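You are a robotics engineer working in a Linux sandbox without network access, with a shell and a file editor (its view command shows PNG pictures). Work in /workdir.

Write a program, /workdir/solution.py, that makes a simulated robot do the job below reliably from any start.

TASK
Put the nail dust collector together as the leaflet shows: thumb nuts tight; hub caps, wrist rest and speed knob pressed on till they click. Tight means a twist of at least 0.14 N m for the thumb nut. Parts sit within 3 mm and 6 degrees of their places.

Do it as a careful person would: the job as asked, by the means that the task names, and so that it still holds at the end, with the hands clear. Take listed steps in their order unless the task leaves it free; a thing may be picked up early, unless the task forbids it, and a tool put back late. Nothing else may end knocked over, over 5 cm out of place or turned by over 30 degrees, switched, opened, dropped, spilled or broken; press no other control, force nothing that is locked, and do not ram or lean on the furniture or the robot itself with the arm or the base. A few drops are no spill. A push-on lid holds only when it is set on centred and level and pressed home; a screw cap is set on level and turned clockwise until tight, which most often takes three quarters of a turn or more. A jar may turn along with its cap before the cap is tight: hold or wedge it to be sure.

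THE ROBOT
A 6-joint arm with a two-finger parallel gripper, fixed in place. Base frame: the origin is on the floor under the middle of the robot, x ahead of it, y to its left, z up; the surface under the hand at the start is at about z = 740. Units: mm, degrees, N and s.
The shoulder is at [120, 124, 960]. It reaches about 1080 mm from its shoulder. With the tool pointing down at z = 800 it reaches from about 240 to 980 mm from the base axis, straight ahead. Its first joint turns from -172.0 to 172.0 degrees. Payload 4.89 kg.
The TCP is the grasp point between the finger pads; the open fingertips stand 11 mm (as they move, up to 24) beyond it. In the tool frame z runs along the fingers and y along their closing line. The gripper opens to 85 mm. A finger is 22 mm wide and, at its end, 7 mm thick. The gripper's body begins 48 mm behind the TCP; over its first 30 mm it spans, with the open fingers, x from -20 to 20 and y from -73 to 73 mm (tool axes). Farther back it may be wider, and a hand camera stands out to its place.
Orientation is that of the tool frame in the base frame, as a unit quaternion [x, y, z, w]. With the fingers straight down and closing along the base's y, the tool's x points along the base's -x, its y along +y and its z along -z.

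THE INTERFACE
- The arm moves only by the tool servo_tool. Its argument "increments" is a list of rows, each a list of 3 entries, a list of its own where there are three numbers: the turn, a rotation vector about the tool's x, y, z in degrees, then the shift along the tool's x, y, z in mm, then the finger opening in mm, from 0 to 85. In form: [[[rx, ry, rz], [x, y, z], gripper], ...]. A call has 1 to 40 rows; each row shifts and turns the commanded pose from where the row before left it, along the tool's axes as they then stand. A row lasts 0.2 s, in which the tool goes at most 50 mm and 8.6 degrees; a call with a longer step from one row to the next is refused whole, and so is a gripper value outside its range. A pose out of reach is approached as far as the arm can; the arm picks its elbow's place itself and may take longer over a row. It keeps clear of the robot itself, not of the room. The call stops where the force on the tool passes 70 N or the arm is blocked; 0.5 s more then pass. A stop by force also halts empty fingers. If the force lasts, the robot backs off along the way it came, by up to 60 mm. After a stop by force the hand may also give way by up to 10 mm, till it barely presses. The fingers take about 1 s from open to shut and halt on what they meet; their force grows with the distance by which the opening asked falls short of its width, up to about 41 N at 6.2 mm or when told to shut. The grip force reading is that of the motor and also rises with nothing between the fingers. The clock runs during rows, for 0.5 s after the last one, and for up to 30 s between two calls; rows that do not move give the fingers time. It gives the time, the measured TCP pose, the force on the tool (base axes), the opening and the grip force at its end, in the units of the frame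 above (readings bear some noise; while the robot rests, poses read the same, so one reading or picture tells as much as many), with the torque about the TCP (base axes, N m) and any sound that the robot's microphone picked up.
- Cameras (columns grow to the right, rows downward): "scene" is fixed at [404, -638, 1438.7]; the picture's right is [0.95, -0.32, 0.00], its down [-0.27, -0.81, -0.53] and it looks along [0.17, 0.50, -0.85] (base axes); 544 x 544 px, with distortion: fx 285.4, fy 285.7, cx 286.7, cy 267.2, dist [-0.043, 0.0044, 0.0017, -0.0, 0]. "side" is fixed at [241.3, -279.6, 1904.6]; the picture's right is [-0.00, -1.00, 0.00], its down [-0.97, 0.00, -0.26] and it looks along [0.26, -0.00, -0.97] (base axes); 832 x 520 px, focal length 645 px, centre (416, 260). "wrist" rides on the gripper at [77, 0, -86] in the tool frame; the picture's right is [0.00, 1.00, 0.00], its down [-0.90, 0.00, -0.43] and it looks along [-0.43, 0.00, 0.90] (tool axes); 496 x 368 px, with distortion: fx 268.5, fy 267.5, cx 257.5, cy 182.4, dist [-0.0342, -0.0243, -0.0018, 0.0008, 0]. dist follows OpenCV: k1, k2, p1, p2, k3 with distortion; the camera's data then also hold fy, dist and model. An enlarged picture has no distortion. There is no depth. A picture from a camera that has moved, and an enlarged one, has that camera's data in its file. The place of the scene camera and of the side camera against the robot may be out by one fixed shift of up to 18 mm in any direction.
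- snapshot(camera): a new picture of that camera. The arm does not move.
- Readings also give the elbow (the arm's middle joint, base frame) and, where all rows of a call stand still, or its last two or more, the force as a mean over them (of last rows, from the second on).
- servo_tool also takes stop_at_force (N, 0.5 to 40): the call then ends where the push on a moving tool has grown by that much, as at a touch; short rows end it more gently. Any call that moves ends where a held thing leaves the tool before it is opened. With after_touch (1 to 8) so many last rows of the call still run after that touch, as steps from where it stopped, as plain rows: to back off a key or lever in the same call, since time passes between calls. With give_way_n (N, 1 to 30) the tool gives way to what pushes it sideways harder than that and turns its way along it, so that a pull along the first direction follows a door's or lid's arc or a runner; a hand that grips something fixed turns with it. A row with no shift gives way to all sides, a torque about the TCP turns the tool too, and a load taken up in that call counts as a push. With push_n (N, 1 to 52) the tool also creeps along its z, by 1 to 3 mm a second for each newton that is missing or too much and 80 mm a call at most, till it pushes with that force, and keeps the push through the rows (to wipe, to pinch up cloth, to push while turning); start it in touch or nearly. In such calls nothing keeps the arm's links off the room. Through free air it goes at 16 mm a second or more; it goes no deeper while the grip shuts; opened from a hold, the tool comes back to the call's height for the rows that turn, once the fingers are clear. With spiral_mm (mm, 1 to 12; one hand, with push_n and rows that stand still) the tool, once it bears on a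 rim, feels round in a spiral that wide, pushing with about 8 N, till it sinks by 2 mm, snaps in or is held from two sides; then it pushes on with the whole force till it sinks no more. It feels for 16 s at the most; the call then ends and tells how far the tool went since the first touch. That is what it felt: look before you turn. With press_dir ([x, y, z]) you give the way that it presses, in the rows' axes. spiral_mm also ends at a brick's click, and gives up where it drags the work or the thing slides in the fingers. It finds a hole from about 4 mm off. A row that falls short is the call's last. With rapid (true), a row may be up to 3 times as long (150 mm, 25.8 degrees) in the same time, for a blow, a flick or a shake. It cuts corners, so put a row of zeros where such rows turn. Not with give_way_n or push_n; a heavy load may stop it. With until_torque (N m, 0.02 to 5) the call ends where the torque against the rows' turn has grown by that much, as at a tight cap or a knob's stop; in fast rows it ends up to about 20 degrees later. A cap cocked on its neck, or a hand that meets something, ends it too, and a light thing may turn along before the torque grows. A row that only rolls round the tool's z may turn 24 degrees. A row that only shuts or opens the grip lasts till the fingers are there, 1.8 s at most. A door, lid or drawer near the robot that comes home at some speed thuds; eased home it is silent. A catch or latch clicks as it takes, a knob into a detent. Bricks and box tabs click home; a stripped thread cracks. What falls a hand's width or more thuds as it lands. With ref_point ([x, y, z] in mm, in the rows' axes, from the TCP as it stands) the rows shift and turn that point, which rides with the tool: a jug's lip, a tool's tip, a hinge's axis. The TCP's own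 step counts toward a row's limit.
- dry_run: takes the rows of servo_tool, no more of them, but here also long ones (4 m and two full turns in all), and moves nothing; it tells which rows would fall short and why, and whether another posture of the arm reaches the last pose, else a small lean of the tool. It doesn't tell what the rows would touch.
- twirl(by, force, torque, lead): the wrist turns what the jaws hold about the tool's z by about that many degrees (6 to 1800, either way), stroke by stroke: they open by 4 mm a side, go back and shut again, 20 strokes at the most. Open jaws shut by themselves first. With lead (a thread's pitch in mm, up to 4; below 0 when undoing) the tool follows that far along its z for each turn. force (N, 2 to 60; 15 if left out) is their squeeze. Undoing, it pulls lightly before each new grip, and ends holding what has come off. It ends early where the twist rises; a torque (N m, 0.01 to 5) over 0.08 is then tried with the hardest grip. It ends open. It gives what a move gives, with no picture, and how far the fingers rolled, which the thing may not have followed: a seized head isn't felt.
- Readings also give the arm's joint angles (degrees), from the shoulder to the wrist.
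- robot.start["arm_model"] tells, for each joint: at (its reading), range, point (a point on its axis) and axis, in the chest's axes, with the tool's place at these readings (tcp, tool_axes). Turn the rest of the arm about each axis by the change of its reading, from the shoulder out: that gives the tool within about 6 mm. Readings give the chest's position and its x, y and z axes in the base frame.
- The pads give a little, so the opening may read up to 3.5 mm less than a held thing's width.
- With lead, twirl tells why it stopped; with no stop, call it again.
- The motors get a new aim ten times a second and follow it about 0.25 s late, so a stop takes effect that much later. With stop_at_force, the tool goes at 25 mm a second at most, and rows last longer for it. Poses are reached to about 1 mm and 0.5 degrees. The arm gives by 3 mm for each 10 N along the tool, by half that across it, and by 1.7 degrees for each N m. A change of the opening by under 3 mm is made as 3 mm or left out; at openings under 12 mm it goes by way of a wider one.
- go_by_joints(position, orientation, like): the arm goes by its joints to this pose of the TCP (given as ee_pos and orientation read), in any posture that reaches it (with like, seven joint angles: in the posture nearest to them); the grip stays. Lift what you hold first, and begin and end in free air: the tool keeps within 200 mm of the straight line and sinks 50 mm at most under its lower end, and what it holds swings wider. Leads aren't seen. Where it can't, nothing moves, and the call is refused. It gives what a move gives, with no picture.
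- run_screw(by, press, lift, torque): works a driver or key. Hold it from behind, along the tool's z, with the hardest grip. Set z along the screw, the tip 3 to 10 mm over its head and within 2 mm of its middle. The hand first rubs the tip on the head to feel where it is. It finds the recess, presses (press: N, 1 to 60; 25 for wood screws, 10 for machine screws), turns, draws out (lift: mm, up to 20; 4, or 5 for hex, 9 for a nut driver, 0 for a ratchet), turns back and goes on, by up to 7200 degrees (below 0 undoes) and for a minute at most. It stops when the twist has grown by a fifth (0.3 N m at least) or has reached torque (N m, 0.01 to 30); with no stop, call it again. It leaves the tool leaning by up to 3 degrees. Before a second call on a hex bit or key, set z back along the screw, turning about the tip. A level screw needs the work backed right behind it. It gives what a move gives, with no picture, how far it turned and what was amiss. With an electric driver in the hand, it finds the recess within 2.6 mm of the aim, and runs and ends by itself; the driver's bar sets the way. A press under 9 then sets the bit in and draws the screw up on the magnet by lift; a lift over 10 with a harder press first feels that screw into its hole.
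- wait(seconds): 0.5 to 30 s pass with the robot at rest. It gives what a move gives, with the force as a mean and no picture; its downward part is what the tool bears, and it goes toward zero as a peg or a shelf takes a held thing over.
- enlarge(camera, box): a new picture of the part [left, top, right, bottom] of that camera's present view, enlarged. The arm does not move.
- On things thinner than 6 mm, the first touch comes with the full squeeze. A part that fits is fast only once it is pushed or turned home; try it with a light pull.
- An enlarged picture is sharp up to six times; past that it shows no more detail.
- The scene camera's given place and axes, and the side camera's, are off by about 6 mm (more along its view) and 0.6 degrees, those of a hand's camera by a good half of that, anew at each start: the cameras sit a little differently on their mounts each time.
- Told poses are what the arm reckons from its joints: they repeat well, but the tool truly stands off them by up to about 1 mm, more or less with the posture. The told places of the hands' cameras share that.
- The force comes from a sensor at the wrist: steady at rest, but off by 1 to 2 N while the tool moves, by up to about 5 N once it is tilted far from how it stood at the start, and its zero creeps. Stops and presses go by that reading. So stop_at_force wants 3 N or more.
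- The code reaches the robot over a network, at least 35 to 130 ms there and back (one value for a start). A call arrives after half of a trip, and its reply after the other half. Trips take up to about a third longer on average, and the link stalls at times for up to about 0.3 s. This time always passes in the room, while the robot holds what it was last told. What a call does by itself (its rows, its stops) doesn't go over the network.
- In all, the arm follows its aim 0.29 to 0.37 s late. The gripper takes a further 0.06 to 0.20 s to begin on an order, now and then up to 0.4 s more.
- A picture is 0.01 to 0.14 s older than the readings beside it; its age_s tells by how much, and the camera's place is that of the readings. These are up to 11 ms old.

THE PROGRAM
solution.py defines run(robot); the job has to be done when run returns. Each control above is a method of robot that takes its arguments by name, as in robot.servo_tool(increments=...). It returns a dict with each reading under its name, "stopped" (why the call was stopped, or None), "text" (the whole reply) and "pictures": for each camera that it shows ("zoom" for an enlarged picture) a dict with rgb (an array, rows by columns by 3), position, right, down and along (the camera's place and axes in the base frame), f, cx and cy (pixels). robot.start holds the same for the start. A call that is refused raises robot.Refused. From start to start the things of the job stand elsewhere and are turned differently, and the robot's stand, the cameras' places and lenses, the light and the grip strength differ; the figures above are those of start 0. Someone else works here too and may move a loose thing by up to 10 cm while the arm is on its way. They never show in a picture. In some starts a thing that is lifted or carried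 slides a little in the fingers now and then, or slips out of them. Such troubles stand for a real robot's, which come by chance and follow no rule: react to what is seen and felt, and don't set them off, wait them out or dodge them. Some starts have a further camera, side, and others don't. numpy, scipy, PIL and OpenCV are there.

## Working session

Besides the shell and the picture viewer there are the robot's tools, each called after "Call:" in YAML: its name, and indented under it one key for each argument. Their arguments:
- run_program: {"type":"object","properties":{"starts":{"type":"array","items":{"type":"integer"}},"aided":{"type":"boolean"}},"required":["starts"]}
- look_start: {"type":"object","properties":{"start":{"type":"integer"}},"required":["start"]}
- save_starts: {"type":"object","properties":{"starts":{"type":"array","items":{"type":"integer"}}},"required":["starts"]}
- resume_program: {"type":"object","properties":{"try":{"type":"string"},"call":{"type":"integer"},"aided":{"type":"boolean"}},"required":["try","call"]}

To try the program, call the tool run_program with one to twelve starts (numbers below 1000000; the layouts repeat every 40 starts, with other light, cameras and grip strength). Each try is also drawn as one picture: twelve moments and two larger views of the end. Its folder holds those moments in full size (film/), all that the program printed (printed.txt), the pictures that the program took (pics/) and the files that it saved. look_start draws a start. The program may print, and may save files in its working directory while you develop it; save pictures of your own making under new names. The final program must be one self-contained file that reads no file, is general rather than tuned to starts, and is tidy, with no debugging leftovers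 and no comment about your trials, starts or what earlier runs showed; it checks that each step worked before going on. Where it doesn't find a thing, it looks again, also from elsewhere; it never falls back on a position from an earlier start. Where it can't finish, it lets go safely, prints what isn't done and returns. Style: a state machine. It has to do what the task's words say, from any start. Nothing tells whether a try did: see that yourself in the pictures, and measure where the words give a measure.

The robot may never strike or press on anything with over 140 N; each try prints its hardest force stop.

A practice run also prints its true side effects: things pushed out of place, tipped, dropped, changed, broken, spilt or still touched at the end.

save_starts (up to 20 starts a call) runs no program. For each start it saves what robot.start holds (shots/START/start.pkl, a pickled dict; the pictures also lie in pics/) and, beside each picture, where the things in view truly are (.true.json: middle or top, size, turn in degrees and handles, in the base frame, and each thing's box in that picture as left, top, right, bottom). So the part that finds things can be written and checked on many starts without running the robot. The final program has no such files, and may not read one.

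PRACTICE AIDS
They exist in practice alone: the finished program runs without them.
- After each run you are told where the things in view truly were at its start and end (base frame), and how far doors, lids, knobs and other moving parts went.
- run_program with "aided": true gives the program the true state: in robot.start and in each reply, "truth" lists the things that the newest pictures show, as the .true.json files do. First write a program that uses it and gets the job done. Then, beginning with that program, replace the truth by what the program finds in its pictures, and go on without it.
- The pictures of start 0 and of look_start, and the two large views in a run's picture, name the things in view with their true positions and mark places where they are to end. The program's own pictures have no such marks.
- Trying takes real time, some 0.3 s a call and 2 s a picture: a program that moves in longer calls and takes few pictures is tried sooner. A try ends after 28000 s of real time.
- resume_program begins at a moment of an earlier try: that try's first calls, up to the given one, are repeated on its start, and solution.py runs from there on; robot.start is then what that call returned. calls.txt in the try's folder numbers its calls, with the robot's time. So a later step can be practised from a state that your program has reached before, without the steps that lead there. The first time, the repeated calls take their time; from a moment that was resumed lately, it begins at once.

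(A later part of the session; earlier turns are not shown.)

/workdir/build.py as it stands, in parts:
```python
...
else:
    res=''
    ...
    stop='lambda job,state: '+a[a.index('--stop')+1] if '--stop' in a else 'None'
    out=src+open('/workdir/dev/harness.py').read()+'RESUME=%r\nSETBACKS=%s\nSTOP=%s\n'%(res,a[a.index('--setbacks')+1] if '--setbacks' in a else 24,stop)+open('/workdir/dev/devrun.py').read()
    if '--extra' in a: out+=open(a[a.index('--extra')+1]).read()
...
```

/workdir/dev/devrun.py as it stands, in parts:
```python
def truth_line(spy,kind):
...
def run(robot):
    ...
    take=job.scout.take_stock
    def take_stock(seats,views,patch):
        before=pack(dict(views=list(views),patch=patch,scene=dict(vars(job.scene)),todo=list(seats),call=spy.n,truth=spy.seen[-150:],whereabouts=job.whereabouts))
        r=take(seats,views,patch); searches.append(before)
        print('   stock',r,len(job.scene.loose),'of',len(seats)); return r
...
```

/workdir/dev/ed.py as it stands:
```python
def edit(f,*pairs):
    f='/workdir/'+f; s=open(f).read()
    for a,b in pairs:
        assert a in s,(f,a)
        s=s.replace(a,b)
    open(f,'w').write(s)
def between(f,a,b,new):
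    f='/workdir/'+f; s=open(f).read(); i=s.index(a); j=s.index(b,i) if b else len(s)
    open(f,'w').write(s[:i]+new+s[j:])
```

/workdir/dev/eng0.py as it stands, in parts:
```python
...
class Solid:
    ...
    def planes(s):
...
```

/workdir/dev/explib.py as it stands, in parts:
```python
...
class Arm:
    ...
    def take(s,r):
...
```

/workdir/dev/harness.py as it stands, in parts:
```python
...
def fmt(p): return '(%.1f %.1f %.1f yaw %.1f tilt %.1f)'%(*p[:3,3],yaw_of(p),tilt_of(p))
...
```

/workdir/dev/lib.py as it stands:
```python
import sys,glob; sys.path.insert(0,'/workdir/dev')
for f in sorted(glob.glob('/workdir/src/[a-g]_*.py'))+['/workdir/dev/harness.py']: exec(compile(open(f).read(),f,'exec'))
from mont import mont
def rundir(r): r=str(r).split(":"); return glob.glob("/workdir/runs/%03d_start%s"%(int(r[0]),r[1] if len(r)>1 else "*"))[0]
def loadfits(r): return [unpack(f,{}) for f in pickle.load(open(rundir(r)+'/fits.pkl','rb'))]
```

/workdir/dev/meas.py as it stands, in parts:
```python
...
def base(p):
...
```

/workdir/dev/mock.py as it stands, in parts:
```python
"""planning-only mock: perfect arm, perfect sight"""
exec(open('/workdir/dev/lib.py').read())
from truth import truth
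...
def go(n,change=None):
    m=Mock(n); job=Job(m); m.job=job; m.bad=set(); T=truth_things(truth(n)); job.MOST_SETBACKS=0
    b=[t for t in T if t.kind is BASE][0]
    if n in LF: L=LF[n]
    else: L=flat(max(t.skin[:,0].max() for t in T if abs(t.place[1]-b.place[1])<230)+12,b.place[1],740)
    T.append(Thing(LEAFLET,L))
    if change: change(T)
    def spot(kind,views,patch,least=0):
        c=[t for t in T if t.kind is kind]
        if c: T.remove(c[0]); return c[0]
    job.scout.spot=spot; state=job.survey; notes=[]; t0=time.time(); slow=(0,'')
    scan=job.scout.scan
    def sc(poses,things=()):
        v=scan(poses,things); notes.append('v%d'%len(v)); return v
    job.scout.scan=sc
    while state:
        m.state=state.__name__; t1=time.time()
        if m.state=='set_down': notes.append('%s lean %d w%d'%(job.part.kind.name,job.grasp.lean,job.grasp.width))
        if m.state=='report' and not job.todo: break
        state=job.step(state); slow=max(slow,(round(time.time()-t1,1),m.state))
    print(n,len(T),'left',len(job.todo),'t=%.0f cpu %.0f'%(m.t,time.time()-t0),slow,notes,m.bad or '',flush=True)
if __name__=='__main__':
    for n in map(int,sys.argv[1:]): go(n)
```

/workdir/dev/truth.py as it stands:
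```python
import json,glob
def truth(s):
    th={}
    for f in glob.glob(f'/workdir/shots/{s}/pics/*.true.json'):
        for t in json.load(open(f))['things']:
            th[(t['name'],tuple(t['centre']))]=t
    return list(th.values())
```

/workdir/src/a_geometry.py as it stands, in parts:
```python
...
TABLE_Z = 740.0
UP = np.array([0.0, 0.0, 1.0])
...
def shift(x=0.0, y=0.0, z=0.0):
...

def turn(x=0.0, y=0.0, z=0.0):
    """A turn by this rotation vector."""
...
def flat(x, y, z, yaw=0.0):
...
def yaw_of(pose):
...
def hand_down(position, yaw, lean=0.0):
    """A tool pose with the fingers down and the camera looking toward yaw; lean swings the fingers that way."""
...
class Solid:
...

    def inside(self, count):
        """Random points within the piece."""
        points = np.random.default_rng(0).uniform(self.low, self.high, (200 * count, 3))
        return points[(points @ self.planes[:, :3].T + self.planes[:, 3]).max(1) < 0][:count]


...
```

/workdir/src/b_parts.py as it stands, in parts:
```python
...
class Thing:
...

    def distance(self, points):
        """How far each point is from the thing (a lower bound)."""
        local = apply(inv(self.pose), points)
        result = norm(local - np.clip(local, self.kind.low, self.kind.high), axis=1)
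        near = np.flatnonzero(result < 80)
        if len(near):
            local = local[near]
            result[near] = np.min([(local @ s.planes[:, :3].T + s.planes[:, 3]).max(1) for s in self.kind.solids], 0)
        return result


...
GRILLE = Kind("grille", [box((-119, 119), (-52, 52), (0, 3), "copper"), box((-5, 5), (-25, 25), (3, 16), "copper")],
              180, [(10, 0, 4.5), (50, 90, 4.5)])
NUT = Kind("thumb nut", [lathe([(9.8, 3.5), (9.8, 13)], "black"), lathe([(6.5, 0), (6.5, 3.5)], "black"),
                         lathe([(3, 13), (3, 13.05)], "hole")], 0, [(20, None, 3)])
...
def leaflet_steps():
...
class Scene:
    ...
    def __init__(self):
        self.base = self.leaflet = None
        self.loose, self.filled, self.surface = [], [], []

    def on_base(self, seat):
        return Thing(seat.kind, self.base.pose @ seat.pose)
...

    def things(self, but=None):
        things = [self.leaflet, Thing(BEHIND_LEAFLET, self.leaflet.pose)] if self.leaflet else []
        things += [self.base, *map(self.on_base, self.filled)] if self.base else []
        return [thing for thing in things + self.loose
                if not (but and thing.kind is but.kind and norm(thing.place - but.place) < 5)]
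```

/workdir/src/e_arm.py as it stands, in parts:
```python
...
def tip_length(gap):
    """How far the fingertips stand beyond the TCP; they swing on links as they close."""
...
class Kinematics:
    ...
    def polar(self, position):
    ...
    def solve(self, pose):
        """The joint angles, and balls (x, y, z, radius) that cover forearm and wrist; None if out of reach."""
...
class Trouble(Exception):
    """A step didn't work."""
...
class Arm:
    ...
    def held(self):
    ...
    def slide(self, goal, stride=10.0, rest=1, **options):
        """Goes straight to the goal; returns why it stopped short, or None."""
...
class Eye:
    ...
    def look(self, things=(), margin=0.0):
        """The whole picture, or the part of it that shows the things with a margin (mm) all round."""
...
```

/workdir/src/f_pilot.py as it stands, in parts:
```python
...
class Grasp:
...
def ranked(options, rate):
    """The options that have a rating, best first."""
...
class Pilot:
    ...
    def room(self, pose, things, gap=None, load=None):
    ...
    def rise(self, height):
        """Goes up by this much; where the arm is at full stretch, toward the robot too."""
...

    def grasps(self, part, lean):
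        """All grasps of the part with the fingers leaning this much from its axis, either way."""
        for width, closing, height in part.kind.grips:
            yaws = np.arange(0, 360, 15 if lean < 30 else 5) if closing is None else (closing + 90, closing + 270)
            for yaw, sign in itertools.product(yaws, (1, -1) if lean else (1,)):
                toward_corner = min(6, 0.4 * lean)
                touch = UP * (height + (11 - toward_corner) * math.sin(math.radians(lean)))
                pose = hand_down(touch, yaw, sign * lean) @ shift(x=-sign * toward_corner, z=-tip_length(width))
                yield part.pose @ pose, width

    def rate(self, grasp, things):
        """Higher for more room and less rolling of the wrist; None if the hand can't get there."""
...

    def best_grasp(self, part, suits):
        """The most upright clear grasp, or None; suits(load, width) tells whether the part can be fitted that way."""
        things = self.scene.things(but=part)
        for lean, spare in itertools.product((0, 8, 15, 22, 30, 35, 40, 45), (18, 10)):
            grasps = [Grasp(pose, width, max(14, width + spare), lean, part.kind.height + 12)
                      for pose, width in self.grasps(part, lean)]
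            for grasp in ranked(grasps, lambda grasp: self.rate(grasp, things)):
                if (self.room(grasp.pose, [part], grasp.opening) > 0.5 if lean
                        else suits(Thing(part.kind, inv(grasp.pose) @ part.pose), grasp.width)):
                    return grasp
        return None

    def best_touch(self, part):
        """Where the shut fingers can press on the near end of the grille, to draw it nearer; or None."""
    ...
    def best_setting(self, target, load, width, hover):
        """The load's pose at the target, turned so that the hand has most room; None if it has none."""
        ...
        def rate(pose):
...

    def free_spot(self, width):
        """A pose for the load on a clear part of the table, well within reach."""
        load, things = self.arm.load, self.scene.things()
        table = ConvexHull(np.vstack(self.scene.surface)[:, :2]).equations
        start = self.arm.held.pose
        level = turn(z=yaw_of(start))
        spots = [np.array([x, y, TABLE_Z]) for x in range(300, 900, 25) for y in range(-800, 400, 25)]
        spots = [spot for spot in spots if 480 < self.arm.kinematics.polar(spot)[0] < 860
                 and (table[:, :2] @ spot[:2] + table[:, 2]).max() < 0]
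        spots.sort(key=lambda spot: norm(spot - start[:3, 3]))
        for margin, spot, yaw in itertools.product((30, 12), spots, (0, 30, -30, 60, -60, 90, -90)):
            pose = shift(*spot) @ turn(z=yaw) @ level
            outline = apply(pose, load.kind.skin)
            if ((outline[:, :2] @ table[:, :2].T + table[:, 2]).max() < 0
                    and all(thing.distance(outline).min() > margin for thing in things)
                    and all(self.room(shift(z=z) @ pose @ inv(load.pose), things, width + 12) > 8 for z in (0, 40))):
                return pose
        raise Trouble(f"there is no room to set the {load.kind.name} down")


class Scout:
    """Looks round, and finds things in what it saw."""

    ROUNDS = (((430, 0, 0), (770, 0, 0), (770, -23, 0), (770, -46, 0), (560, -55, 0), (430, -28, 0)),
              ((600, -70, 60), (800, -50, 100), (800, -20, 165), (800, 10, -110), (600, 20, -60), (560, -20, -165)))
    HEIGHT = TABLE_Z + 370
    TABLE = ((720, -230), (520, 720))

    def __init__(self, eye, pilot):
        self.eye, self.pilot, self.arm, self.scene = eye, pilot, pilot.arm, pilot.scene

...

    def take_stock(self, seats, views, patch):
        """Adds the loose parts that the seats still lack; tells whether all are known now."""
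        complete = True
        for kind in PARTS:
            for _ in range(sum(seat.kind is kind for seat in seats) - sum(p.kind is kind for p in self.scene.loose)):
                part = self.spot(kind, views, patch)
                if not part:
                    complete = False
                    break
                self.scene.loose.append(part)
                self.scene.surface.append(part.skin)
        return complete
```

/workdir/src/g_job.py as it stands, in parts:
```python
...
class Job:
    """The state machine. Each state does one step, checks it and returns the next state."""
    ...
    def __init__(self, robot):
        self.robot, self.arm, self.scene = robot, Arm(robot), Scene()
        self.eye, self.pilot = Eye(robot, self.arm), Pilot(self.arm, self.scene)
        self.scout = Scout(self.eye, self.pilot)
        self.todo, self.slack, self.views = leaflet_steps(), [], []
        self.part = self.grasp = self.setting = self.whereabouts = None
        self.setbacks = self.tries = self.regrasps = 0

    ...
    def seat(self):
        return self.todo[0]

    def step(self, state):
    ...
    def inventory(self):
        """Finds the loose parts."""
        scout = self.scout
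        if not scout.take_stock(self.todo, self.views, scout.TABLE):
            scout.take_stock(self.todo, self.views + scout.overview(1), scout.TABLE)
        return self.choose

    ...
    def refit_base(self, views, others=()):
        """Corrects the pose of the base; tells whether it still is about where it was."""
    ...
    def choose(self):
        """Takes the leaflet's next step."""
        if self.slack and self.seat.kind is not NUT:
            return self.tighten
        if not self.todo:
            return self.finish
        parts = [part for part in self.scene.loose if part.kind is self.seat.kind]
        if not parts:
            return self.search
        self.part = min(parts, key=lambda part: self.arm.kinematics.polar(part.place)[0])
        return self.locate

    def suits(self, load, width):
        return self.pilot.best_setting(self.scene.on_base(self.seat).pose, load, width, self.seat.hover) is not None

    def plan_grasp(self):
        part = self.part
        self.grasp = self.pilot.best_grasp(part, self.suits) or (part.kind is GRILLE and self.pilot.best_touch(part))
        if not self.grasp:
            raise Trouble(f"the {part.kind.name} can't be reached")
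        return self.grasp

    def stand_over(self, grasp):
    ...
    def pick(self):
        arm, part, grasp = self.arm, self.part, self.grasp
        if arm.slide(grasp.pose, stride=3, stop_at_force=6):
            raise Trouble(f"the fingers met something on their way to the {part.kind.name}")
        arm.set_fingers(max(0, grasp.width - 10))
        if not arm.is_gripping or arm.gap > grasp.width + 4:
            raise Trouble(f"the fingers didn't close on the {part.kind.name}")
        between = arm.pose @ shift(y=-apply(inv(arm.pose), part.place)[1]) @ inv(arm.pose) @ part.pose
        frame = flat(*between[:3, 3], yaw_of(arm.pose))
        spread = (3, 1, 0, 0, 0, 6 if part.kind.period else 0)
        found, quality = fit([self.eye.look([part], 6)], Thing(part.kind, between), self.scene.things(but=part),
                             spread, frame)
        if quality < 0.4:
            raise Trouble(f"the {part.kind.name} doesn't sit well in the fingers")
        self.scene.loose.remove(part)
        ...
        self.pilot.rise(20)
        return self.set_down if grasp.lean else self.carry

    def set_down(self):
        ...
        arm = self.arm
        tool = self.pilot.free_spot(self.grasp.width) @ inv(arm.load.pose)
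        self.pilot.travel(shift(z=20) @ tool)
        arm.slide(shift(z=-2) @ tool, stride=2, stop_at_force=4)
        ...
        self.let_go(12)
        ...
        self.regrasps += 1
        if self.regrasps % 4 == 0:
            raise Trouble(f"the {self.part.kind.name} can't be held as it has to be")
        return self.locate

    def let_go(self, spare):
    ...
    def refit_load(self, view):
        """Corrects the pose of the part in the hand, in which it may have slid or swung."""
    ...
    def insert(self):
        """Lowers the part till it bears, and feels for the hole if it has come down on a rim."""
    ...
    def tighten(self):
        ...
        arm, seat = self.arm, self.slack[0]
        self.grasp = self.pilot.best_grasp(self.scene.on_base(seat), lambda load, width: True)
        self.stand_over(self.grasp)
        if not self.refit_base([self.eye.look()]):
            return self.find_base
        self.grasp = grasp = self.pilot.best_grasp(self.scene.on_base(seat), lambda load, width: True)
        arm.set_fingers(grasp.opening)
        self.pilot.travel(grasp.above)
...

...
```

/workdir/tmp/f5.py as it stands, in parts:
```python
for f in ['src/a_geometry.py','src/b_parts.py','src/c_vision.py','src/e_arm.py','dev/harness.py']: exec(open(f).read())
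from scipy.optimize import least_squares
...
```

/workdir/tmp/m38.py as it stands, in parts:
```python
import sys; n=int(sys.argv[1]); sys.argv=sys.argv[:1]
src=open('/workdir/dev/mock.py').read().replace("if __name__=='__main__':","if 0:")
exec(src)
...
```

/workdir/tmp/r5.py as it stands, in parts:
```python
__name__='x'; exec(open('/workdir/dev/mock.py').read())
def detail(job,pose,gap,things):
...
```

```bash
cd /workdir && cat > tmp/e.py <<'EOF'
import sys; sys.path.insert(0,'/workdir/dev')
from ed import *
edit('src/a_geometry.py',('''    def inside(self, count):''','''    def distance(self, points):
        """How far each point is from the piece (a lower bound); below zero within it."""
        across = (points @ self.planes[:, :3].T + self.planes[:, 3]).max(1)
        return np.where(across > 0, np.maximum(across, norm(points - np.clip(points, self.low, self.high), axis=1)), across)

    def inside(self, count):'''),
('''        return points[(points @ self.planes[:, :3].T + self.planes[:, 3]).max(1) < 0][:count]''','''        return points[self.distance(points) < 0][:count]'''))
edit('src/b_parts.py',('''            local = local[near]
            result[near] = np.min([(local @ s.planes[:, :3].T + s.planes[:, 3]).max(1) for s in self.kind.solids], 0)
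''','''            result[near] = np.min([solid.distance(local[near]) for solid in self.kind.solids], axis=0)
'''),
('''        self.loose, self.filled, self.surface = [], [], []
''','''        self.loose, self.filled, self.surface = [], [], []
        self.empty = leaflet_steps()
'''),
('''    def things(self, but=None):''','''    def finished(self):
        """What will stand there when the job is done."""
        return [thing for thing in self.things() if thing not in self.loose] + [*map(self.on_base, self.empty)]

    def things(self, but=None):'''))
edit('src/f_pilot.py',('''                pose = hand_down(touch, yaw, sign * lean) @ shift(x=-sign * toward_corner, z=-tip_length(width))
                yield part.pose @ pose, width
''','''                pose = hand_down(touch, yaw, sign * lean) @ shift(x=-sign * toward_corner, z=-tip_length(width))
                yield Grasp(part.pose @ pose, width, max(14, width + spare), lean, part.kind.height + 12)
'''),
('def grasps(self, part, lean):','def grasps(self, part, lean, spare):'),
('''            grasps = [Grasp(pose, width, max(14, width + spare), lean, part.kind.height + 12)
                      for pose, width in self.grasps(part, lean)]
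            for grasp in ranked(grasps, lambda grasp: self.rate(grasp, things)):
''','''            for grasp in ranked(self.grasps(part, lean, spare), lambda grasp: self.rate(grasp, things)):
'''),
('''    def best_grasp(self, part, suits):''','''    def is_handy(self, part):
        """Whether upright fingers will get at the part however far the collector has grown."""
        things = self.scene.finished()
        return any(self.rate(grasp, things) is not None for grasp in self.grasps(part, 0, 10))

    def best_grasp(self, part, suits=lambda load, width: True):'''),
('''        load, things = self.arm.load, self.scene.things()
        table''','''        load, things = self.arm.load, self.scene.finished() + self.scene.loose
        table'''),
('''    def take_stock(self, seats, views, patch):
        """Adds the loose parts that the seats still lack; tells whether all are known now."""
        complete = True
''','''    def take_stock(self, views, patch):
        """Adds the loose parts that the empty seats still lack; tells whether all are known now."""
        complete, seats = True, self.scene.empty
'''))
edit('src/g_job.py',('self.todo, self.slack, self.views = leaflet_steps(), [], []','self.slack, self.views = [], []'),
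('take_stock(self.todo, ','take_stock('),
('return self.todo[0]','return self.scene.empty[0]'),
('self.todo','self.scene.empty'),
('''        """Takes the leaflet's next step."""
        if self.slack and self.seat.kind is not NUT:
            return self.tighten
        if not self.scene.empty:
            return self.finish
        parts = [part for part in self.scene.loose if part.kind is self.seat.kind]
        if not parts:
            return self.search
        self.part = min(parts, key=lambda part: self.arm.kinematics.polar(part.place)[0])
        return self.locate
''','''        """Takes the leaflet's next step; but first clears up parts that would be hard to get at later."""
        if self.slack and self.seat.kind is not NUT:
            return self.tighten
        if not self.scene.empty:
            return self.finish
        parts = sorted(self.scene.loose, key=lambda part: self.arm.kinematics.polar(part.place)[0])
        awkward = (part for part in parts if not self.pilot.is_handy(part) and self.way_to_take(part))
        self.part = next(itertools.chain(awkward, (part for part in parts if part.kind is self.seat.kind)), None)
        return self.locate if self.part else self.search
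'''),
('''    def plan_grasp(self):
        part = self.part
        self.grasp = self.pilot.best_grasp(part, self.suits) or (part.kind is GRILLE and self.pilot.best_touch(part))
        if not self.grasp:
            raise Trouble(f"the {part.kind.name} can't be reached")
        return self.grasp
''','''    def way_to_take(self, part):
        return self.pilot.best_grasp(part, self.suits) or (part.kind is GRILLE and self.pilot.best_touch(part))

    def plan_grasp(self):
        self.grasp = self.way_to_take(self.part)
        if not self.grasp:
            raise Trouble(f"the {self.part.kind.name} can't be reached")
        return self.grasp
'''),
('''    def suits(self, load, width):
        return self.pilot.best_setting(self.scene.on_base(self.seat).pose, load, width, self.seat.hover) is not None
''','''    def suits(self, load, width):
        seat = self.seat
        return (load.kind is not seat.kind
                or self.pilot.best_setting(self.scene.on_base(seat).pose, load, width, seat.hover) is not None)
'''),
('return self.set_down if grasp.lean else self.carry','return self.set_down if grasp.lean or part.kind is not self.seat.kind else self.carry'),
('''        if self.regrasps % 4 == 0:
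            raise Trouble(f"the {self.part.kind.name} can't be held as it has to be")
        return self.locate
''','''        if self.regrasps % 8 == 0:
            raise Trouble(f"the {self.part.kind.name} can't be held as it has to be")
        return self.choose
'''),
('''        self.grasp = self.pilot.best_grasp(self.scene.on_base(seat), lambda load, width: True)
        self.stand_over(self.grasp)
        if not self.refit_base([self.eye.look()]):
            return self.find_base
        self.grasp = grasp = self.pilot.best_grasp(self.scene.on_base(seat), lambda load, width: True)
''','''        self.part = self.scene.on_base(seat)
        self.stand_over(self.plan_grasp())
        if not self.refit_base([self.eye.look()]):
            return self.find_base
        self.part = self.scene.on_base(seat)
        grasp = self.plan_grasp()
'''))
edit('dev/harness.py',('j.todo','j.scene.empty'))
edit('dev/devrun.py',('job.todo','job.scene.empty'),('def take_stock(seats,views,patch):\n','def take_stock(views,patch):\n        seats=job.scene.empty\n'),('take(seats,views,patch)','take(views,patch)'))
edit('dev/mock.py',('job.todo','job.scene.empty'))
EOF
python3 tmp/e.py && (timeout 280 python3 dev/mock.py 38 16 10 15 8 21 30 20 0 1 2 3 4 5 6 7 9 11 12 13 > tmp/mockA.txt 2>&1 & timeout 280 python3 dev/mock.py 17 18 19 22 23 24 25 26 27 28 29 31 32 33 34 35 36 37 39 14 > tmp/mockB.txt 2>&1; wait); cat tmp/mockA.txt tmp/mockB.txt
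```

```text
set_down: there is no room to set the grille down
give_up: there is no room to set the grille down
Not done: fit the fan motor, fit the fan motor, fit the fan rotor, fit the fan rotor, fit the hub cap, fit the hub cap, fit the fan duct, fit the filter, fit the grille, fit the thumb nut, fit the thumb nut, fit the thumb nut, fit the thumb nut, fit the speed knob, fit the wrist rest
38 0 left 15 t=74 cpu 9 (2.8, 'set_down') ['v6', 'v6', 'thumb nut lean 15 w20', 'grille lean 30 w50'] 
set_down: there is no room to set the grille down
give_up: there is no room to set the grille down
Not done: fit the fan motor, fit the fan motor, fit the fan rotor, fit the fan rotor, fit the hub cap, fit the hub cap, fit the fan duct, fit the filter, fit the grille, fit the thumb nut, fit the thumb nut, fit the thumb nut, fit the thumb nut, fit the speed knob, fit the wrist rest
16 0 left 15 t=77 cpu 12 (5.3, 'give_up') ['v6', 'v5', 'thumb nut lean 8 w20', 'grille lean 30 w10'] 
set_down: there is no room to set the grille down
give_up: there is no room to set the grille down
Not done: fit the fan motor, fit the fan motor, fit the fan rotor, fit the fan rotor, fit the hub cap, fit the hub cap, fit the fan duct, fit the filter, fit the grille, fit the thumb nut, fit the thumb nut, fit the thumb nut, fit the thumb nut, fit the speed knob, fit the wrist rest
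10 0 left 15 t=75 cpu 7 (3.0, 'give_up') ['v6', 'v5', 'hub cap lean 8 w18', 'grille lean 30 w50'] 
15 0 left 0 t=1055 cpu 18 (1.2, 'locate') ['v6', 'v6', 'thumb nut lean 0 w20'] 
set_down: there is no room to set the grille down
give_up: there is no room to set the grille down
Not done: fit the fan motor, fit the fan motor, fit the fan rotor, fit the fan rotor, fit the hub cap, fit the hub cap, fit the fan duct, fit the filter, fit the grille, fit the thumb nut, fit the thumb nut, fit the thumb nut, fit the thumb nut, fit the speed knob, fit the wrist rest
8 0 left 15 t=73 cpu 8 (3.4, 'set_down') ['v6', 'v6', 'speed knob lean 22 w26', 'grille lean 40 w10'] 
set_down: there is no room to set the grille down
give_up: there is no room to set the grille down
Not done: fit the fan motor, fit the fan motor, fit the fan rotor, fit the fan rotor, fit the hub cap, fit the hub cap, fit the fan duct, fit the filter, fit the grille, fit the thumb nut, fit the thumb nut, fit the thumb nut, fit the thumb nut, fit the speed knob, fit the wrist rest
21 0 left 15 t=91 cpu 7 (2.6, 'set_down') ['v6', 'v6', 'speed knob lean 8 w26', 'fan rotor lean 8 w30', 'grille lean 45 w50'] 
set_down: there is no room to set the grille down
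give_up: there is no room to set the grille down
Not done: fit the fan motor, fit the fan motor, fit the fan rotor, fit the fan rotor, fit the hub cap, fit the hub cap, fit the fan duct, fit the filter, fit the grille, fit the thumb nut, fit the thumb nut, fit the thumb nut, fit the thumb nut, fit the speed knob, fit the wrist rest
30 0 left 15 t=113 cpu 10 (3.1, 'set_down') ['v6', 'v6', 'thumb nut lean 0 w20', 'thumb nut lean 8 w20', 'fan rotor lean 8 w30', 'grille lean 35 w10'] 
set_down: there is no room to set the grille down
give_up: there is no room to set the grille down
Not done: fit the fan motor, fit the fan motor, fit the fan rotor, fit the fan rotor, fit the hub cap, fit the hub cap, fit the fan duct, fit the filter, fit the grille, fit the thumb nut, fit the thumb nut, fit the thumb nut, fit the thumb nut, fit the speed knob, fit the wrist rest
20 0 left 15 t=106 cpu 16 (6.9, 'set_down') ['v6', 'v6', 'thumb nut lean 8 w20', 'fan rotor lean 15 w30', 'grille lean 30 w50'] 
0 0 left 0 t=1060 cpu 33 (2.7, 'locate') ['v6', 'v6', 'grille lean 15 w50'] 
1 0 left 0 t=1060 cpu 25 (1.5, 'locate') ['v6', 'v6', 'thumb nut lean 8 w20'] 
set_down: there is no room to set the grille down
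give_up: there is no room to set the grille down
Not done: fit the fan motor, fit the fan motor, fit the fan rotor, fit the fan rotor, fit the hub cap, fit the hub cap, fit the fan duct, fit the filter, fit the grille, fit the thumb nut, fit the thumb nut, fit the thumb nut, fit the thumb nut, fit the speed knob, fit the wrist rest
2 0 left 15 t=53 cpu 8 (4.0, 'give_up') ['v6', 'v6', 'grille lean 15 w10'] 
set_down: there is no room to set the grille down
give_up: there is no room to set the grille down
Not done: fit the fan motor, fit the fan motor, fit the fan rotor, fit the fan rotor, fit the hub cap, fit the hub cap, fit the fan duct, fit the filter, fit the grille, fit the thumb nut, fit the thumb nut, fit the thumb nut, fit the thumb nut, fit the speed knob, fit the wrist rest
3 0 left 15 t=57 cpu 9 (4.1, 'set_down') ['v6', 'v6', 'grille lean 30 w10'] 
set_down: there is no room to set the grille down
give_up: there is no room to set the grille down
Not done: fit the fan motor, fit the fan motor, fit the fan rotor, fit the fan rotor, fit the hub cap, fit the hub cap, fit the fan duct, fit the filter, fit the grille, fit the thumb nut, fit the thumb nut, fit the thumb nut, fit the thumb nut, fit the speed knob, fit the wrist rest
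4 0 left 15 t=53 cpu 11 (4.5, 'set_down') ['v6', 'v6', 'grille lean 15 w10'] 
set_down: there is no room to set the grille down
give_up: there is no room to set the grille down
Not done: fit the fan motor, fit the fan motor, fit the fan rotor, fit the fan rotor, fit the hub cap, fit the hub cap, fit the fan duct, fit the filter, fit the grille, fit the thumb nut, fit the thumb nut, fit the thumb nut, fit the thumb nut, fit the speed knob, fit the wrist rest
5 0 left 15 t=54 cpu 8 (3.8, 'give_up') ['v6', 'v6', 'grille lean 22 w10'] 
set_down: there is no room to set the grille down
give_up: there is no room to set the grille down
Not done: fit the fan motor, fit the fan motor, fit the fan rotor, fit the fan rotor, fit the hub cap, fit the hub cap, fit the fan duct, fit the filter, fit the grille, fit the thumb nut, fit the thumb nut, fit the thumb nut, fit the thumb nut, fit the speed knob, fit the wrist rest
6 0 left 15 t=98 cpu 11 (3.1, 'set_down') ['v6', 'v6', 'thumb nut lean 0 w20', 'fan rotor lean 8 w30', 'grille lean 35 w10'] 
7 0 left 0 t=1040 cpu 21 (1.5, 'locate') ['v6', 'v6'] 
set_down: there is no room to set the grille down
give_up: there is no room to set the grille down
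Not done: fit the fan motor, fit the fan motor, fit the fan rotor, fit the fan rotor, fit the hub cap, fit the hub cap, fit the fan duct, fit the filter, fit the grille, fit the thumb nut, fit the thumb nut, fit the thumb nut, fit the thumb nut, fit the speed knob, fit the wrist rest
9 0 left 15 t=53 cpu 9 (4.4, 'give_up') ['v6', 'v6', 'grille lean 30 w10'] 
set_down: there is no room to set the grille down
give_up: there is no room to set the grille down
Not done: fit the fan motor, fit the fan motor, fit the fan rotor, fit the fan rotor, fit the hub cap, fit the hub cap, fit the fan duct, fit the filter, fit the grille, fit the thumb nut, fit the thumb nut, fit the thumb nut, fit the thumb nut, fit the speed knob, fit the wrist rest
11 0 left 15 t=53 cpu 10 (4.8, 'give_up') ['v6', 'v6', 'grille lean 30 w10'] 
12 0 left 0 t=1037 cpu 29 (2.3, 'locate') ['v6', 'v6'] 
set_down: there is no room to set the grille down
give_up: there is no room to set the grille down
Not done: fit the fan motor, fit the fan motor, fit the fan rotor, fit the fan rotor, fit the hub cap, fit the hub cap, fit the fan duct, fit the filter, fit the grille, fit the thumb nut, fit the thumb nut, fit the thumb nut, fit the thumb nut, fit the speed knob, fit the wrist rest
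13 0 left 15 t=95 cpu 15 (5.8, 'give_up') ['v6', 'v5', 'fan rotor lean 8 w30', 'thumb nut lean 15 w20', 'grille lean 30 w50'] 
search: the fan motor isn't to be seen
Not done: fit the fan motor, fit the fan motor, fit the fan rotor, fit the fan rotor, fit the hub cap, fit the hub cap, fit the fan duct, fit the filter, fit the grille, fit the thumb nut, fit the thumb nut, fit the thumb nut, fit the thumb nut, fit the speed knob, fit the wrist rest
17 0 left 15 t=134 cpu 2 (0.3, 'set_down') ['v6', 'v6', 'fan rotor lean 8 w30', 'v6', 'v6', 'v5'] 
set_down: there is no room to set the grille down
give_up: there is no room to set the grille down
Not done: fit the fan motor, fit the fan motor, fit the fan rotor, fit the fan rotor, fit the hub cap, fit the hub cap, fit the fan duct, fit the filter, fit the grille, fit the thumb nut, fit the thumb nut, fit the thumb nut, fit the thumb nut, fit the speed knob, fit the wrist rest
18 0 left 15 t=53 cpu 9 (3.9, 'give_up') ['v6', 'v6', 'grille lean 30 w50'] 
19 0 left 0 t=1036 cpu 33 (1.9, 'locate') ['v6', 'v6'] 
set_down: there is no room to set the grille down
give_up: there is no room to set the grille down
Not done: fit the fan motor, fit the fan motor, fit the fan rotor, fit the fan rotor, fit the hub cap, fit the hub cap, fit the fan duct, fit the filter, fit the grille, fit the thumb nut, fit the thumb nut, fit the thumb nut, fit the thumb nut, fit the speed knob, fit the wrist rest
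22 0 left 15 t=72 cpu 8 (2.8, 'give_up') ['v6', 'v6', 'thumb nut lean 8 w20', 'grille lean 8 w50'] 
search: the fan motor isn't to be seen
Not done: fit the fan motor, fit the fan motor, fit the fan rotor, fit the fan rotor, fit the hub cap, fit the hub cap, fit the fan duct, fit the filter, fit the grille, fit the thumb nut, fit the thumb nut, fit the thumb nut, fit the thumb nut, fit the speed knob, fit the wrist rest
23 0 left 15 t=130 cpu 2 (0.4, 'locate') ['v6', 'v5', 'thumb nut lean 22 w20', 'v6', 'v6', 'v5'] 
set_down: there is no room to set the grille down
give_up: there is no room to set the grille down
Not done: fit the fan motor, fit the fan motor, fit the fan rotor, fit the fan rotor, fit the hub cap, fit the hub cap, fit the fan duct, fit the filter, fit the grille, fit the thumb nut, fit the thumb nut, fit the thumb nut, fit the thumb nut, fit the speed knob, fit the wrist rest
24 0 left 15 t=54 cpu 7 (3.3, 'set_down') ['v6', 'v6', 'grille lean 15 w50'] 
set_down: there is no room to set the grille down
give_up: there is no room to set the grille down
Not done: fit the fan motor, fit the fan motor, fit the fan rotor, fit the fan rotor, fit the hub cap, fit the hub cap, fit the fan duct, fit the filter, fit the grille, fit the thumb nut, fit the thumb nut, fit the thumb nut, fit the thumb nut, fit the speed knob, fit the wrist rest
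25 0 left 15 t=90 cpu 8 (2.8, 'set_down') ['v6', 'v5', 'thumb nut lean 8 w20', 'thumb nut lean 8 w20', 'grille lean 15 w10'] 
search: the fan motor isn't to be seen
Not done: fit the fan motor, fit the fan motor, fit the fan rotor, fit the fan rotor, fit the hub cap, fit the hub cap, fit the fan duct, fit the filter, fit the grille, fit the thumb nut, fit the thumb nut, fit the thumb nut, fit the thumb nut, fit the speed knob, fit the wrist rest
26 0 left 15 t=131 cpu 3 (0.9, 'choose') ['v6', 'v6', 'fan rotor lean 15 w30', 'v6', 'v6', 'v5'] 
set_down: there is no room to set the grille down
give_up: there is no room to set the grille down
Not done: fit the fan motor, fit the fan motor, fit the fan rotor, fit the fan rotor, fit the hub cap, fit the hub cap, fit the fan duct, fit the filter, fit the grille, fit the thumb nut, fit the thumb nut, fit the thumb nut, fit the thumb nut, fit the speed knob, fit the wrist rest
27 0 left 15 t=80 cpu 8 (2.2, 'give_up') ['v6', 'v6', 'thumb nut lean 0 w20', 'grille lean 40 w50'] 
set_down: there is no room to set the grille down
give_up: there is no room to set the grille down
Not done: fit the fan motor, fit the fan motor, fit the fan rotor, fit the fan rotor, fit the hub cap, fit the hub cap, fit the fan duct, fit the filter, fit the grille, fit the thumb nut, fit the thumb nut, fit the thumb nut, fit the thumb nut, fit the speed knob, fit the wrist rest
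28 0 left 15 t=53 cpu 5 (2.3, 'give_up') ['v6', 'v6', 'grille lean 22 w10'] 
set_down: there is no room to set the fan rotor down
give_up: there is no room to set the fan rotor down
Not done: fit the fan motor, fit the fan motor, fit the fan rotor, fit the fan rotor, fit the hub cap, fit the hub cap, fit the fan duct, fit the filter, fit the grille, fit the thumb nut, fit the thumb nut, fit the thumb nut, fit the thumb nut, fit the speed knob, fit the wrist rest
29 0 left 15 t=74 cpu 39 (18.3, 'give_up') ['v6', 'v5', 'thumb nut lean 8 w20', 'fan rotor lean 15 w30'] 
31 0 left 0 t=1029 cpu 28 (1.9, 'locate') ['v6', 'v6'] 
32 0 left 0 t=1040 cpu 25 (2.1, 'locate') ['v6', 'v6'] 
33 0 left 0 t=1045 cpu 27 (1.9, 'locate') ['v6', 'v6'] 
34 0 left 0 t=1125 cpu 32 (2.0, 'set_down') ['v6', 'v6', 'thumb nut lean 0 w20', 'thumb nut lean 0 w20', 'grille lean 8 w10', 'thumb nut lean 15 w20'] 
set_down: there is no room to set the grille down
give_up: there is no room to set the grille down
Not done: fit the fan motor, fit the fan motor, fit the fan rotor, fit the fan rotor, fit the hub cap, fit the hub cap, fit the fan duct, fit the filter, fit the grille, fit the thumb nut, fit the thumb nut, fit the thumb nut, fit the thumb nut, fit the speed knob, fit the wrist rest
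35 0 left 15 t=52 cpu 9 (4.1, 'give_up') ['v6', 'v6', 'grille lean 22 w10'] 
search: the fan motor isn't to be seen
Not done: fit the fan motor, fit the fan motor, fit the fan rotor, fit the fan rotor, fit the hub cap, fit the hub cap, fit the fan duct, fit the filter, fit the grille, fit the thumb nut, fit the thumb nut, fit the thumb nut, fit the thumb nut, fit the speed knob, fit the wrist rest
36 0 left 15 t=131 cpu 5 (1.4, 'choose') ['v6', 'v6', 'thumb nut lean 0 w20', 'v6', 'v6', 'v5'] 
set_down: there is no room to set the grille down
give_up: there is no room to set the grille down
Not done: fit the fan motor, fit the fan motor, fit the fan rotor, fit the fan rotor, fit the hub cap, fit the hub cap, fit the fan duct, fit the filter, fit the grille, fit the thumb nut, fit the thumb nut, fit the thumb nut, fit the thumb nut, fit the speed knob, fit the wrist rest
37 0 left 15 t=53 cpu 9 (4.5, 'set_down') ['v6', 'v6', 'grille lean 22 w50'] 
set_down: there is no room to set the grille down
give_up: there is no room to set the grille down
Not done: fit the fan motor, fit the fan motor, fit the fan rotor, fit the fan rotor, fit the hub cap, fit the hub cap, fit the fan duct, fit the filter, fit the grille, fit the thumb nut, fit the thumb nut, fit the thumb nut, fit the thumb nut, fit the speed knob, fit the wrist rest
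39 0 left 15 t=55 cpu 9 (4.1, 'set_down') ['v6', 'v6', 'grille lean 15 w50'] 
set_down: there is no room to set the grille down
give_up: there is no room to set the grille down
Not done: fit the fan motor, fit the fan motor, fit the fan rotor, fit the fan rotor, fit the hub cap, fit the hub cap, fit the fan duct, fit the filter, fit the grille, fit the thumb nut, fit the thumb nut, fit the thumb nut, fit the thumb nut, fit the speed knob, fit the wrist rest
14 0 left 15 t=93 cpu 12 (4.5, 'set_down') ['v6', 'v6', 'v5', 'thumb nut lean 0 w20', 'grille lean 40 w50'] 
```

```bash
cd /workdir && cat > tmp/e.py <<'EOF'
import sys; sys.path.insert(0,'/workdir/dev')
from ed import *
between('src/f_pilot.py','    def free_spot(self, width):','\n\nclass Scout','''    def free_spot(self, part, tool, width):
        """Where on the table the hand, holding the part so, can set it down well within reach; or None."""
        things = self.scene.finished() + [other for other in self.scene.loose if other is not part]
        table = ConvexHull(np.vstack(self.scene.surface)[:, :2]).equations
        spots = np.array([(x, y, TABLE_Z) for x in range(300, 900, 20) for y in range(-800, 400, 20)])
        spots = spots[[480 < self.arm.kinematics.polar(spot)[0] < 860 for spot in spots]]
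        spots = spots[np.argsort(norm(spots - part.place, axis=1))]
        space = np.min([thing.distance(spots + 2 * UP) for thing in things], axis=0) - part.kind.high[:2].min()
        space[(spots[:, :2] @ table[:, :2].T + table[:, 2]).max(1) > -part.kind.high[:2].min()] = 0
        for margin in (30, 12):
            for spot, yaw in itertools.product(spots[space > margin][:150], (0, 30, -30, 60, -60, 90, -90)):
                placed = Thing(part.kind, flat(*spot, yaw_of(part.pose) + yaw))
                outline, hand = placed.skin, placed.pose @ inv(part.pose) @ tool
                if ((outline[:, :2] @ table[:, :2].T + table[:, 2]).max() < 0
                        and all(thing.distance(outline).min() > margin for thing in things)
                        and all(self.room(shift(z=z) @ hand, things, width + 12) > 8 for z in (0, 40))
                        and self.is_handy(placed)):
                    return hand
        return None
''')
edit('src/g_job.py',('''        tool = self.pilot.free_spot(self.grasp.width) @ inv(arm.load.pose)
''','''        tool = self.pilot.free_spot(arm.held, arm.pose, self.grasp.width)
        if tool is None:
            raise Trouble(f"there is no room to set the {arm.load.kind.name} down")
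'''),
('''        awkward = (part for part in parts if not self.pilot.is_handy(part) and self.way_to_take(part))
        self.part = next(itertools.chain(awkward, (part for part in parts if part.kind is self.seat.kind)), None)
        return self.locate if self.part else self.search
''','''        due = (part for part in parts if part.kind is self.seat.kind)
        self.part = next(itertools.chain(filter(self.is_better_moved, parts), due), None)
        return self.locate if self.part else self.search

    def is_better_moved(self, part):
        if part.kind.radius > 45 or self.pilot.is_handy(part):
            return False
        grasp = self.way_to_take(part)
        return bool(grasp) and self.pilot.free_spot(part, grasp.pose, grasp.width) is not None
'''))
edit('dev/mock.py',("    def spot(kind,views,patch,least=0):\n        c=[t for t in T if t.kind is kind]\n        if c: T.remove(c[0]); return c[0]\n",
"""    def spot(kind,views,patch,least=0):
        c=[t for t in T if t.kind is kind]
        if c: T.remove(c[0]); return c[0]
    def search():
        if m.last=='draw_near': job.part.pose=shift(*(job.whereabouts-job.part.place))@job.part.pose; notes.append('drag'); job.setbacks=0; return job.choose
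        raise Trouble('search')
    job.search=search; m.state=''
"""),("m.state=state.__name__; t1","m.last=m.state; m.state=state.__name__; t1"),("if m.state=='report' and not job.scene.empty: break","if m.state=='report': break"),("notes.append('v%d'%len(v)); ",""),("%(job.part.kind.name,","%(job.part.kind.name.split()[-1],"))
EOF
python3 tmp/e.py && (timeout 570 python3 dev/mock.py 38 16 10 15 8 21 30 20 0 1 2 3 4 5 6 7 9 11 12 13 > tmp/mockA.txt 2>&1 & timeout 570 python3 dev/mock.py 17 29 23 26 27 36 18 19 22 24 25 28 31 32 33 34 35 37 39 14 > tmp/mockB.txt 2>&1; wait); cat tmp/mockA.txt tmp/mockB.txt | cut -c1-220
```

```text
locate: the thumb nut can't be reached
38 0 left 3 t=691 cpu 41 (2.1, 'choose') ['nut lean 15 w20', 'grille lean 30 w50'] 
16 0 left 0 t=1085 cpu 25 (2.3, 'locate') ['nut lean 8 w20', 'grille lean 30 w10'] 
10 0 left 0 t=1090 cpu 23 (1.5, 'locate') ['cap lean 8 w18', 'nut lean 40 w20', 'grille lean 30 w50'] 
15 0 left 0 t=1055 cpu 26 (1.8, 'choose') ['nut lean 0 w20'] 
8 0 left 0 t=1095 cpu 34 (1.8, 'locate') ['knob lean 22 w26', 'grille lean 40 w10'] 
21 0 left 0 t=1104 cpu 35 (2.0, 'locate') ['knob lean 8 w26', 'rotor lean 8 w30', 'grille lean 45 w50'] 
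30 0 left 0 t=1110 cpu 35 (3.0, 'locate') ['nut lean 0 w20', 'nut lean 8 w20', 'rotor lean 8 w30', 'grille lean 35 w10'] 
20 0 left 0 t=1131 cpu 52 (2.7, 'choose') ['nut lean 8 w20', 'rotor lean 15 w30', 'grille lean 30 w10'] 
0 0 left 0 t=1050 cpu 29 (2.4, 'locate') ['grille lean 15 w50'] 
1 0 left 0 t=1059 cpu 29 (2.1, 'locate') ['nut lean 8 w20'] 
2 0 left 0 t=1046 cpu 25 (2.8, 'locate') ['grille lean 15 w10'] 
3 0 left 0 t=1057 cpu 22 (1.4, 'locate') ['grille lean 30 w10'] 
4 0 left 0 t=1058 cpu 28 (1.7, 'locate') ['grille lean 15 w10'] 
5 0 left 0 t=1065 cpu 17 (1.3, 'locate') ['grille lean 22 w10'] 
6 0 left 0 t=1104 cpu 20 (1.3, 'locate') ['nut lean 0 w20', 'rotor lean 8 w30', 'grille lean 35 w10'] 
7 0 left 0 t=1040 cpu 15 (1.0, 'locate') [] 
9 0 left 0 t=1056 cpu 18 (1.6, 'locate') ['grille lean 30 w10'] 
11 0 left 0 t=1064 cpu 14 (0.8, 'locate') ['grille lean 30 w10'] 
12 0 left 0 t=1037 cpu 15 (0.9, 'locate') [] 
13 0 left 0 t=1093 cpu 15 (1.1, 'locate') ['rotor lean 8 w30', 'nut lean 15 w20', 'grille lean 30 w50'] 
17 0 left 0 t=1100 cpu 21 (1.4, 'locate') ['rotor lean 8 w30', 'drag', 'grille lean 35 w10'] 
29 0 left 0 t=1137 cpu 33 (1.8, 'locate') ['nut lean 8 w20', 'nut lean 35 w20', 'rotor lean 15 w30', 'drag', 'grille lean 30 w10'] 
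23 0 left 0 t=1094 cpu 18 (1.5, 'locate') ['nut lean 22 w20', 'drag', 'grille lean 30 w50'] 
26 0 left 0 t=1099 cpu 33 (2.2, 'locate') ['rotor lean 15 w30', 'drag', 'grille lean 30 w50'] 
27 0 left 0 t=1080 cpu 29 (2.5, 'locate') ['nut lean 0 w20', 'grille lean 40 w50'] 
36 0 left 0 t=1099 cpu 31 (1.9, 'locate') ['nut lean 0 w20', 'drag', 'grille lean 30 w50'] 
18 0 left 0 t=1056 cpu 35 (2.4, 'locate') ['grille lean 30 w50'] 
19 0 left 0 t=1036 cpu 35 (2.1, 'locate') [] 
22 0 left 0 t=1107 cpu 29 (2.4, 'locate') ['nut lean 8 w20', 'nut lean 22 w20', 'grille lean 8 w10'] 
24 0 left 0 t=1082 cpu 27 (1.7, 'locate') ['nut lean 30 w20', 'grille lean 15 w50'] 
25 0 left 0 t=1103 cpu 25 (1.7, 'locate') ['nut lean 8 w20', 'nut lean 8 w20', 'grille lean 15 w10'] 
28 0 left 0 t=1059 cpu 35 (2.1, 'locate') ['grille lean 22 w10'] {'set_down'}
31 0 left 0 t=1029 cpu 21 (1.7, 'locate') [] 
32 0 left 0 t=1040 cpu 19 (1.8, 'locate') [] 
33 0 left 0 t=1045 cpu 23 (1.5, 'locate') [] 
34 0 left 0 t=1126 cpu 21 (1.4, 'choose') ['nut lean 0 w20', 'nut lean 0 w20', 'nut lean 15 w20', 'grille lean 8 w10'] 
35 0 left 0 t=1059 cpu 15 (1.2, 'locate') ['grille lean 22 w10'] {'set_down'}
37 0 left 0 t=1060 cpu 19 (1.4, 'locate') ['grille lean 22 w50'] 
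39 0 left 0 t=1062 cpu 17 (1.4, 'locate') ['grille lean 15 w50'] 
search: search
14 0 left 3 t=707 cpu 12 (1.1, 'locate') ['nut lean 0 w20', 'grille lean 40 w50'] 
```

```bash
cd /workdir && cat > tmp/m38.py <<'EOF'
import sys; n=int(sys.argv[1]); sys.argv=sys.argv[:1]
src=open('/workdir/dev/mock.py').read().replace("if __name__=='__main__':","if 0:")
exec(src)
_b=Job.is_better_moved
k=[0]
def b(self,part):
    r=_b(self,part)
    if self.arm.kinematics.polar(part.place)[0]>1000 and part.kind is NUT:
        g=self.way_to_take(part); print(self.seat.kind.name,r,g and g.lean)
        if k[0]==0:
            P=self.pilot; things=self.scene.things(but=part); print(fmt(self.scene.base.pose))
            for lean in (40,45,50,55):
                for g in P.grasps(part,lean,10):
                    if self.arm.kinematics.solve(g.pose): print(lean,'yaw %.0f'%yaw_of(g.pose@turn(y=180)),[ (round(float(P.room(p,things,g.opening)),1), min(things,key=lambda t:P.room(p,[t],g.opening)).kind.name) for p in (g.pose,g.above)]) if round(yaw_of(g.pose@turn(y=180)))%10==9 else 0
        k[0]+=1
        if k[0]>2: raise SystemExit
    return r
Job.is_better_moved=b
go(n)
EOF
timeout 200 python3 tmp/m38.py 38 | head -40; python3 - <<'EOF'
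import sys; sys.path.insert(0,'/workdir/dev')
from truth import truth
for t in truth(38): print(t['name'],t['centre'],t['yaw'])
EOF
```

```text
fan motor False False
(605.0 -471.0 740.0 yaw -92.0 tilt 0.0)
40 yaw 149 [(-2.1, 'base'), (15.4, 'base')]
40 yaw 159 [(0.5, 'base'), (19.9, 'base')]
40 yaw -61 [(0.2, 'base'), (13.7, 'leaflet')]
40 yaw -51 [(-7.2, 'base'), (11.1, 'base')]
40 yaw -41 [(-3.9, 'base'), (12.8, 'base')]
40 yaw -31 [(-2.1, 'base'), (15.4, 'base')]
40 yaw -21 [(0.5, 'base'), (19.9, 'base')]
40 yaw 119 [(0.2, 'base'), (13.7, 'leaflet')]
45 yaw 149 [(-23.0, 'base'), (-3.4, 'base')]
45 yaw 159 [(-18.3, 'base'), (-3.7, 'base')]
45 yaw 169 [(-0.4, 'base'), (6.5, 'base')]
45 yaw -71 [(-15.4, 'base'), (-6.7, 'base')]
45 yaw -61 [(-18.1, 'base'), (-4.1, 'base')]
45 yaw -51 [(-29.5, 'base'), (-9.3, 'base')]
45 yaw -41 [(-26.7, 'base'), (-7.4, 'base')]
45 yaw -31 [(-23.0, 'base'), (-3.4, 'base')]
45 yaw -21 [(-18.3, 'base'), (-3.7, 'base')]
45 yaw -11 [(-0.4, 'base'), (6.5, 'base')]
45 yaw 109 [(-15.4, 'base'), (-6.7, 'base')]
50 yaw 149 [(-31.6, 'base'), (-20.5, 'base')]
50 yaw 159 [(-39.5, 'base'), (-24.4, 'base')]
50 yaw 169 [(-22.4, 'base'), (-17.1, 'base')]
50 yaw -71 [(-33.7, 'base'), (-31.5, 'base')]
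50 yaw -61 [(-33.1, 'base'), (-20.0, 'base')]
50 yaw -51 [(-42.7, 'base'), (-20.8, 'base')]
50 yaw -41 [(-38.6, 'base'), (-19.8, 'base')]
50 yaw -31 [(-31.6, 'base'), (-20.5, 'base')]
50 yaw -21 [(-39.5, 'base'), (-24.4, 'base')]
50 yaw -11 [(-22.4, 'base'), (-17.1, 'base')]
50 yaw 109 [(-33.7, 'base'), (-31.5, 'base')]
55 yaw 149 [(-32.6, 'base'), (-22.5, 'base')]
55 yaw 159 [(-39.4, 'base'), (-38.7, 'base')]
55 yaw 169 [(-27.7, 'base'), (-29.8, 'base')]
55 yaw -71 [(-41.4, 'base'), (-41.4, 'base')]
55 yaw -61 [(-33.3, 'base'), (-19.1, 'base')]
55 yaw -51 [(-35.3, 'base'), (-14.9, 'base')]
55 yaw -41 [(-33.9, 'base'), (-15.0, 'base')]
55 yaw -31 [(-32.6, 'base'), (-22.5, 'base')]
dust collector base [605.0, -471.0, 794.0] -92.0
fan motor [736.0, -447.0, 766.0] -27.0
fan rotor [451.0, -545.0, 749.0] 165.0
fan motor [398.0, -434.0, 766.0] 98.0
fan rotor [517.0, -766.0, 749.0] 154.0
fan duct [723.0, -209.0, 781.0] 76.0
pleated filter [551.0, -158.0, 751.0] -92.0
grille [680.0, -816.0, 748.0] 110.0
hub cap [472.0, -465.0, 746.0] 125.0
hub cap [408.0, -664.0, 746.0] 100.0
thumb nut [794.0, -617.0, 746.0] 81.0
thumb nut [824.0, -723.0, 746.0] 149.0
thumb nut [789.0, -367.0, 746.0] 2.0
thumb nut [729.0, -508.0, 746.0] -69.0
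wrist rest [430.0, -184.0, 767.0] -112.0
speed knob [464.0, -302.0, 748.0] -122.0
```

```bash
cd /workdir && sed -i 's/(0, 8, 15, 22, 30, 35, 40, 45)/(0, 8, 15, 22, 30, 35, 38, 41, 45)/' src/f_pilot.py && timeout 200 python3 dev/mock.py 38 27 21 | cut -c1-200; python3 build.py dev --extra tmp/x1.py --setbacks 6; cat > tmp/x1.py <<'EOF'

def choose(self):
    parts=sorted(self.scene.loose,key=lambda p:self.arm.kinematics.polar(p.place)[0])
    self.part=next(filter(self.is_better_moved,parts),None)
    if self.part: return self.locate
    g=[p for p in parts if p.kind is GRILLE]
    if g and self.arm.kinematics.polar(g[0].place)[0]>925 and not getattr(self,'done',0):
        self.part=g[0]; return self.locate
    return self.finish
_sd=Job.set_down
def set_down(self):
    if self.arm.load.kind is GRILLE:
        self.done=1; p=self.arm.pose; print('grille held',fmt(self.arm.held.pose)); self.pilot.rise(60)
        v=self.eye.look([self.arm.held],10); self.refit_load(v); print(truth_line(SPY[0],GRILLE))
        self.arm.slide(shift(z=-21)@p,stride=3,stop_at_force=4); self.let_go(12); return self.finish
    return _sd(self)
Job.choose=choose; Job.set_down=set_down
EOF
python3 build.py dev --extra tmp/x1.py --setbacks 6
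```

```text
38 0 left 0 t=1104 cpu 24 (1.2, 'locate') ['nut lean 15 w20', 'nut lean 38 w20', 'grille lean 30 w50'] 
27 0 left 0 t=1093 cpu 19 (1.7, 'locate') ['nut lean 0 w20', 'drag', 'grille lean 22 w50'] 
21 0 left 0 t=1104 cpu 18 (0.9, 'locate') ['knob lean 8 w26', 'rotor lean 8 w30', 'grille lean 41 w50'] 
built 1606 lines
built 1606 lines
```

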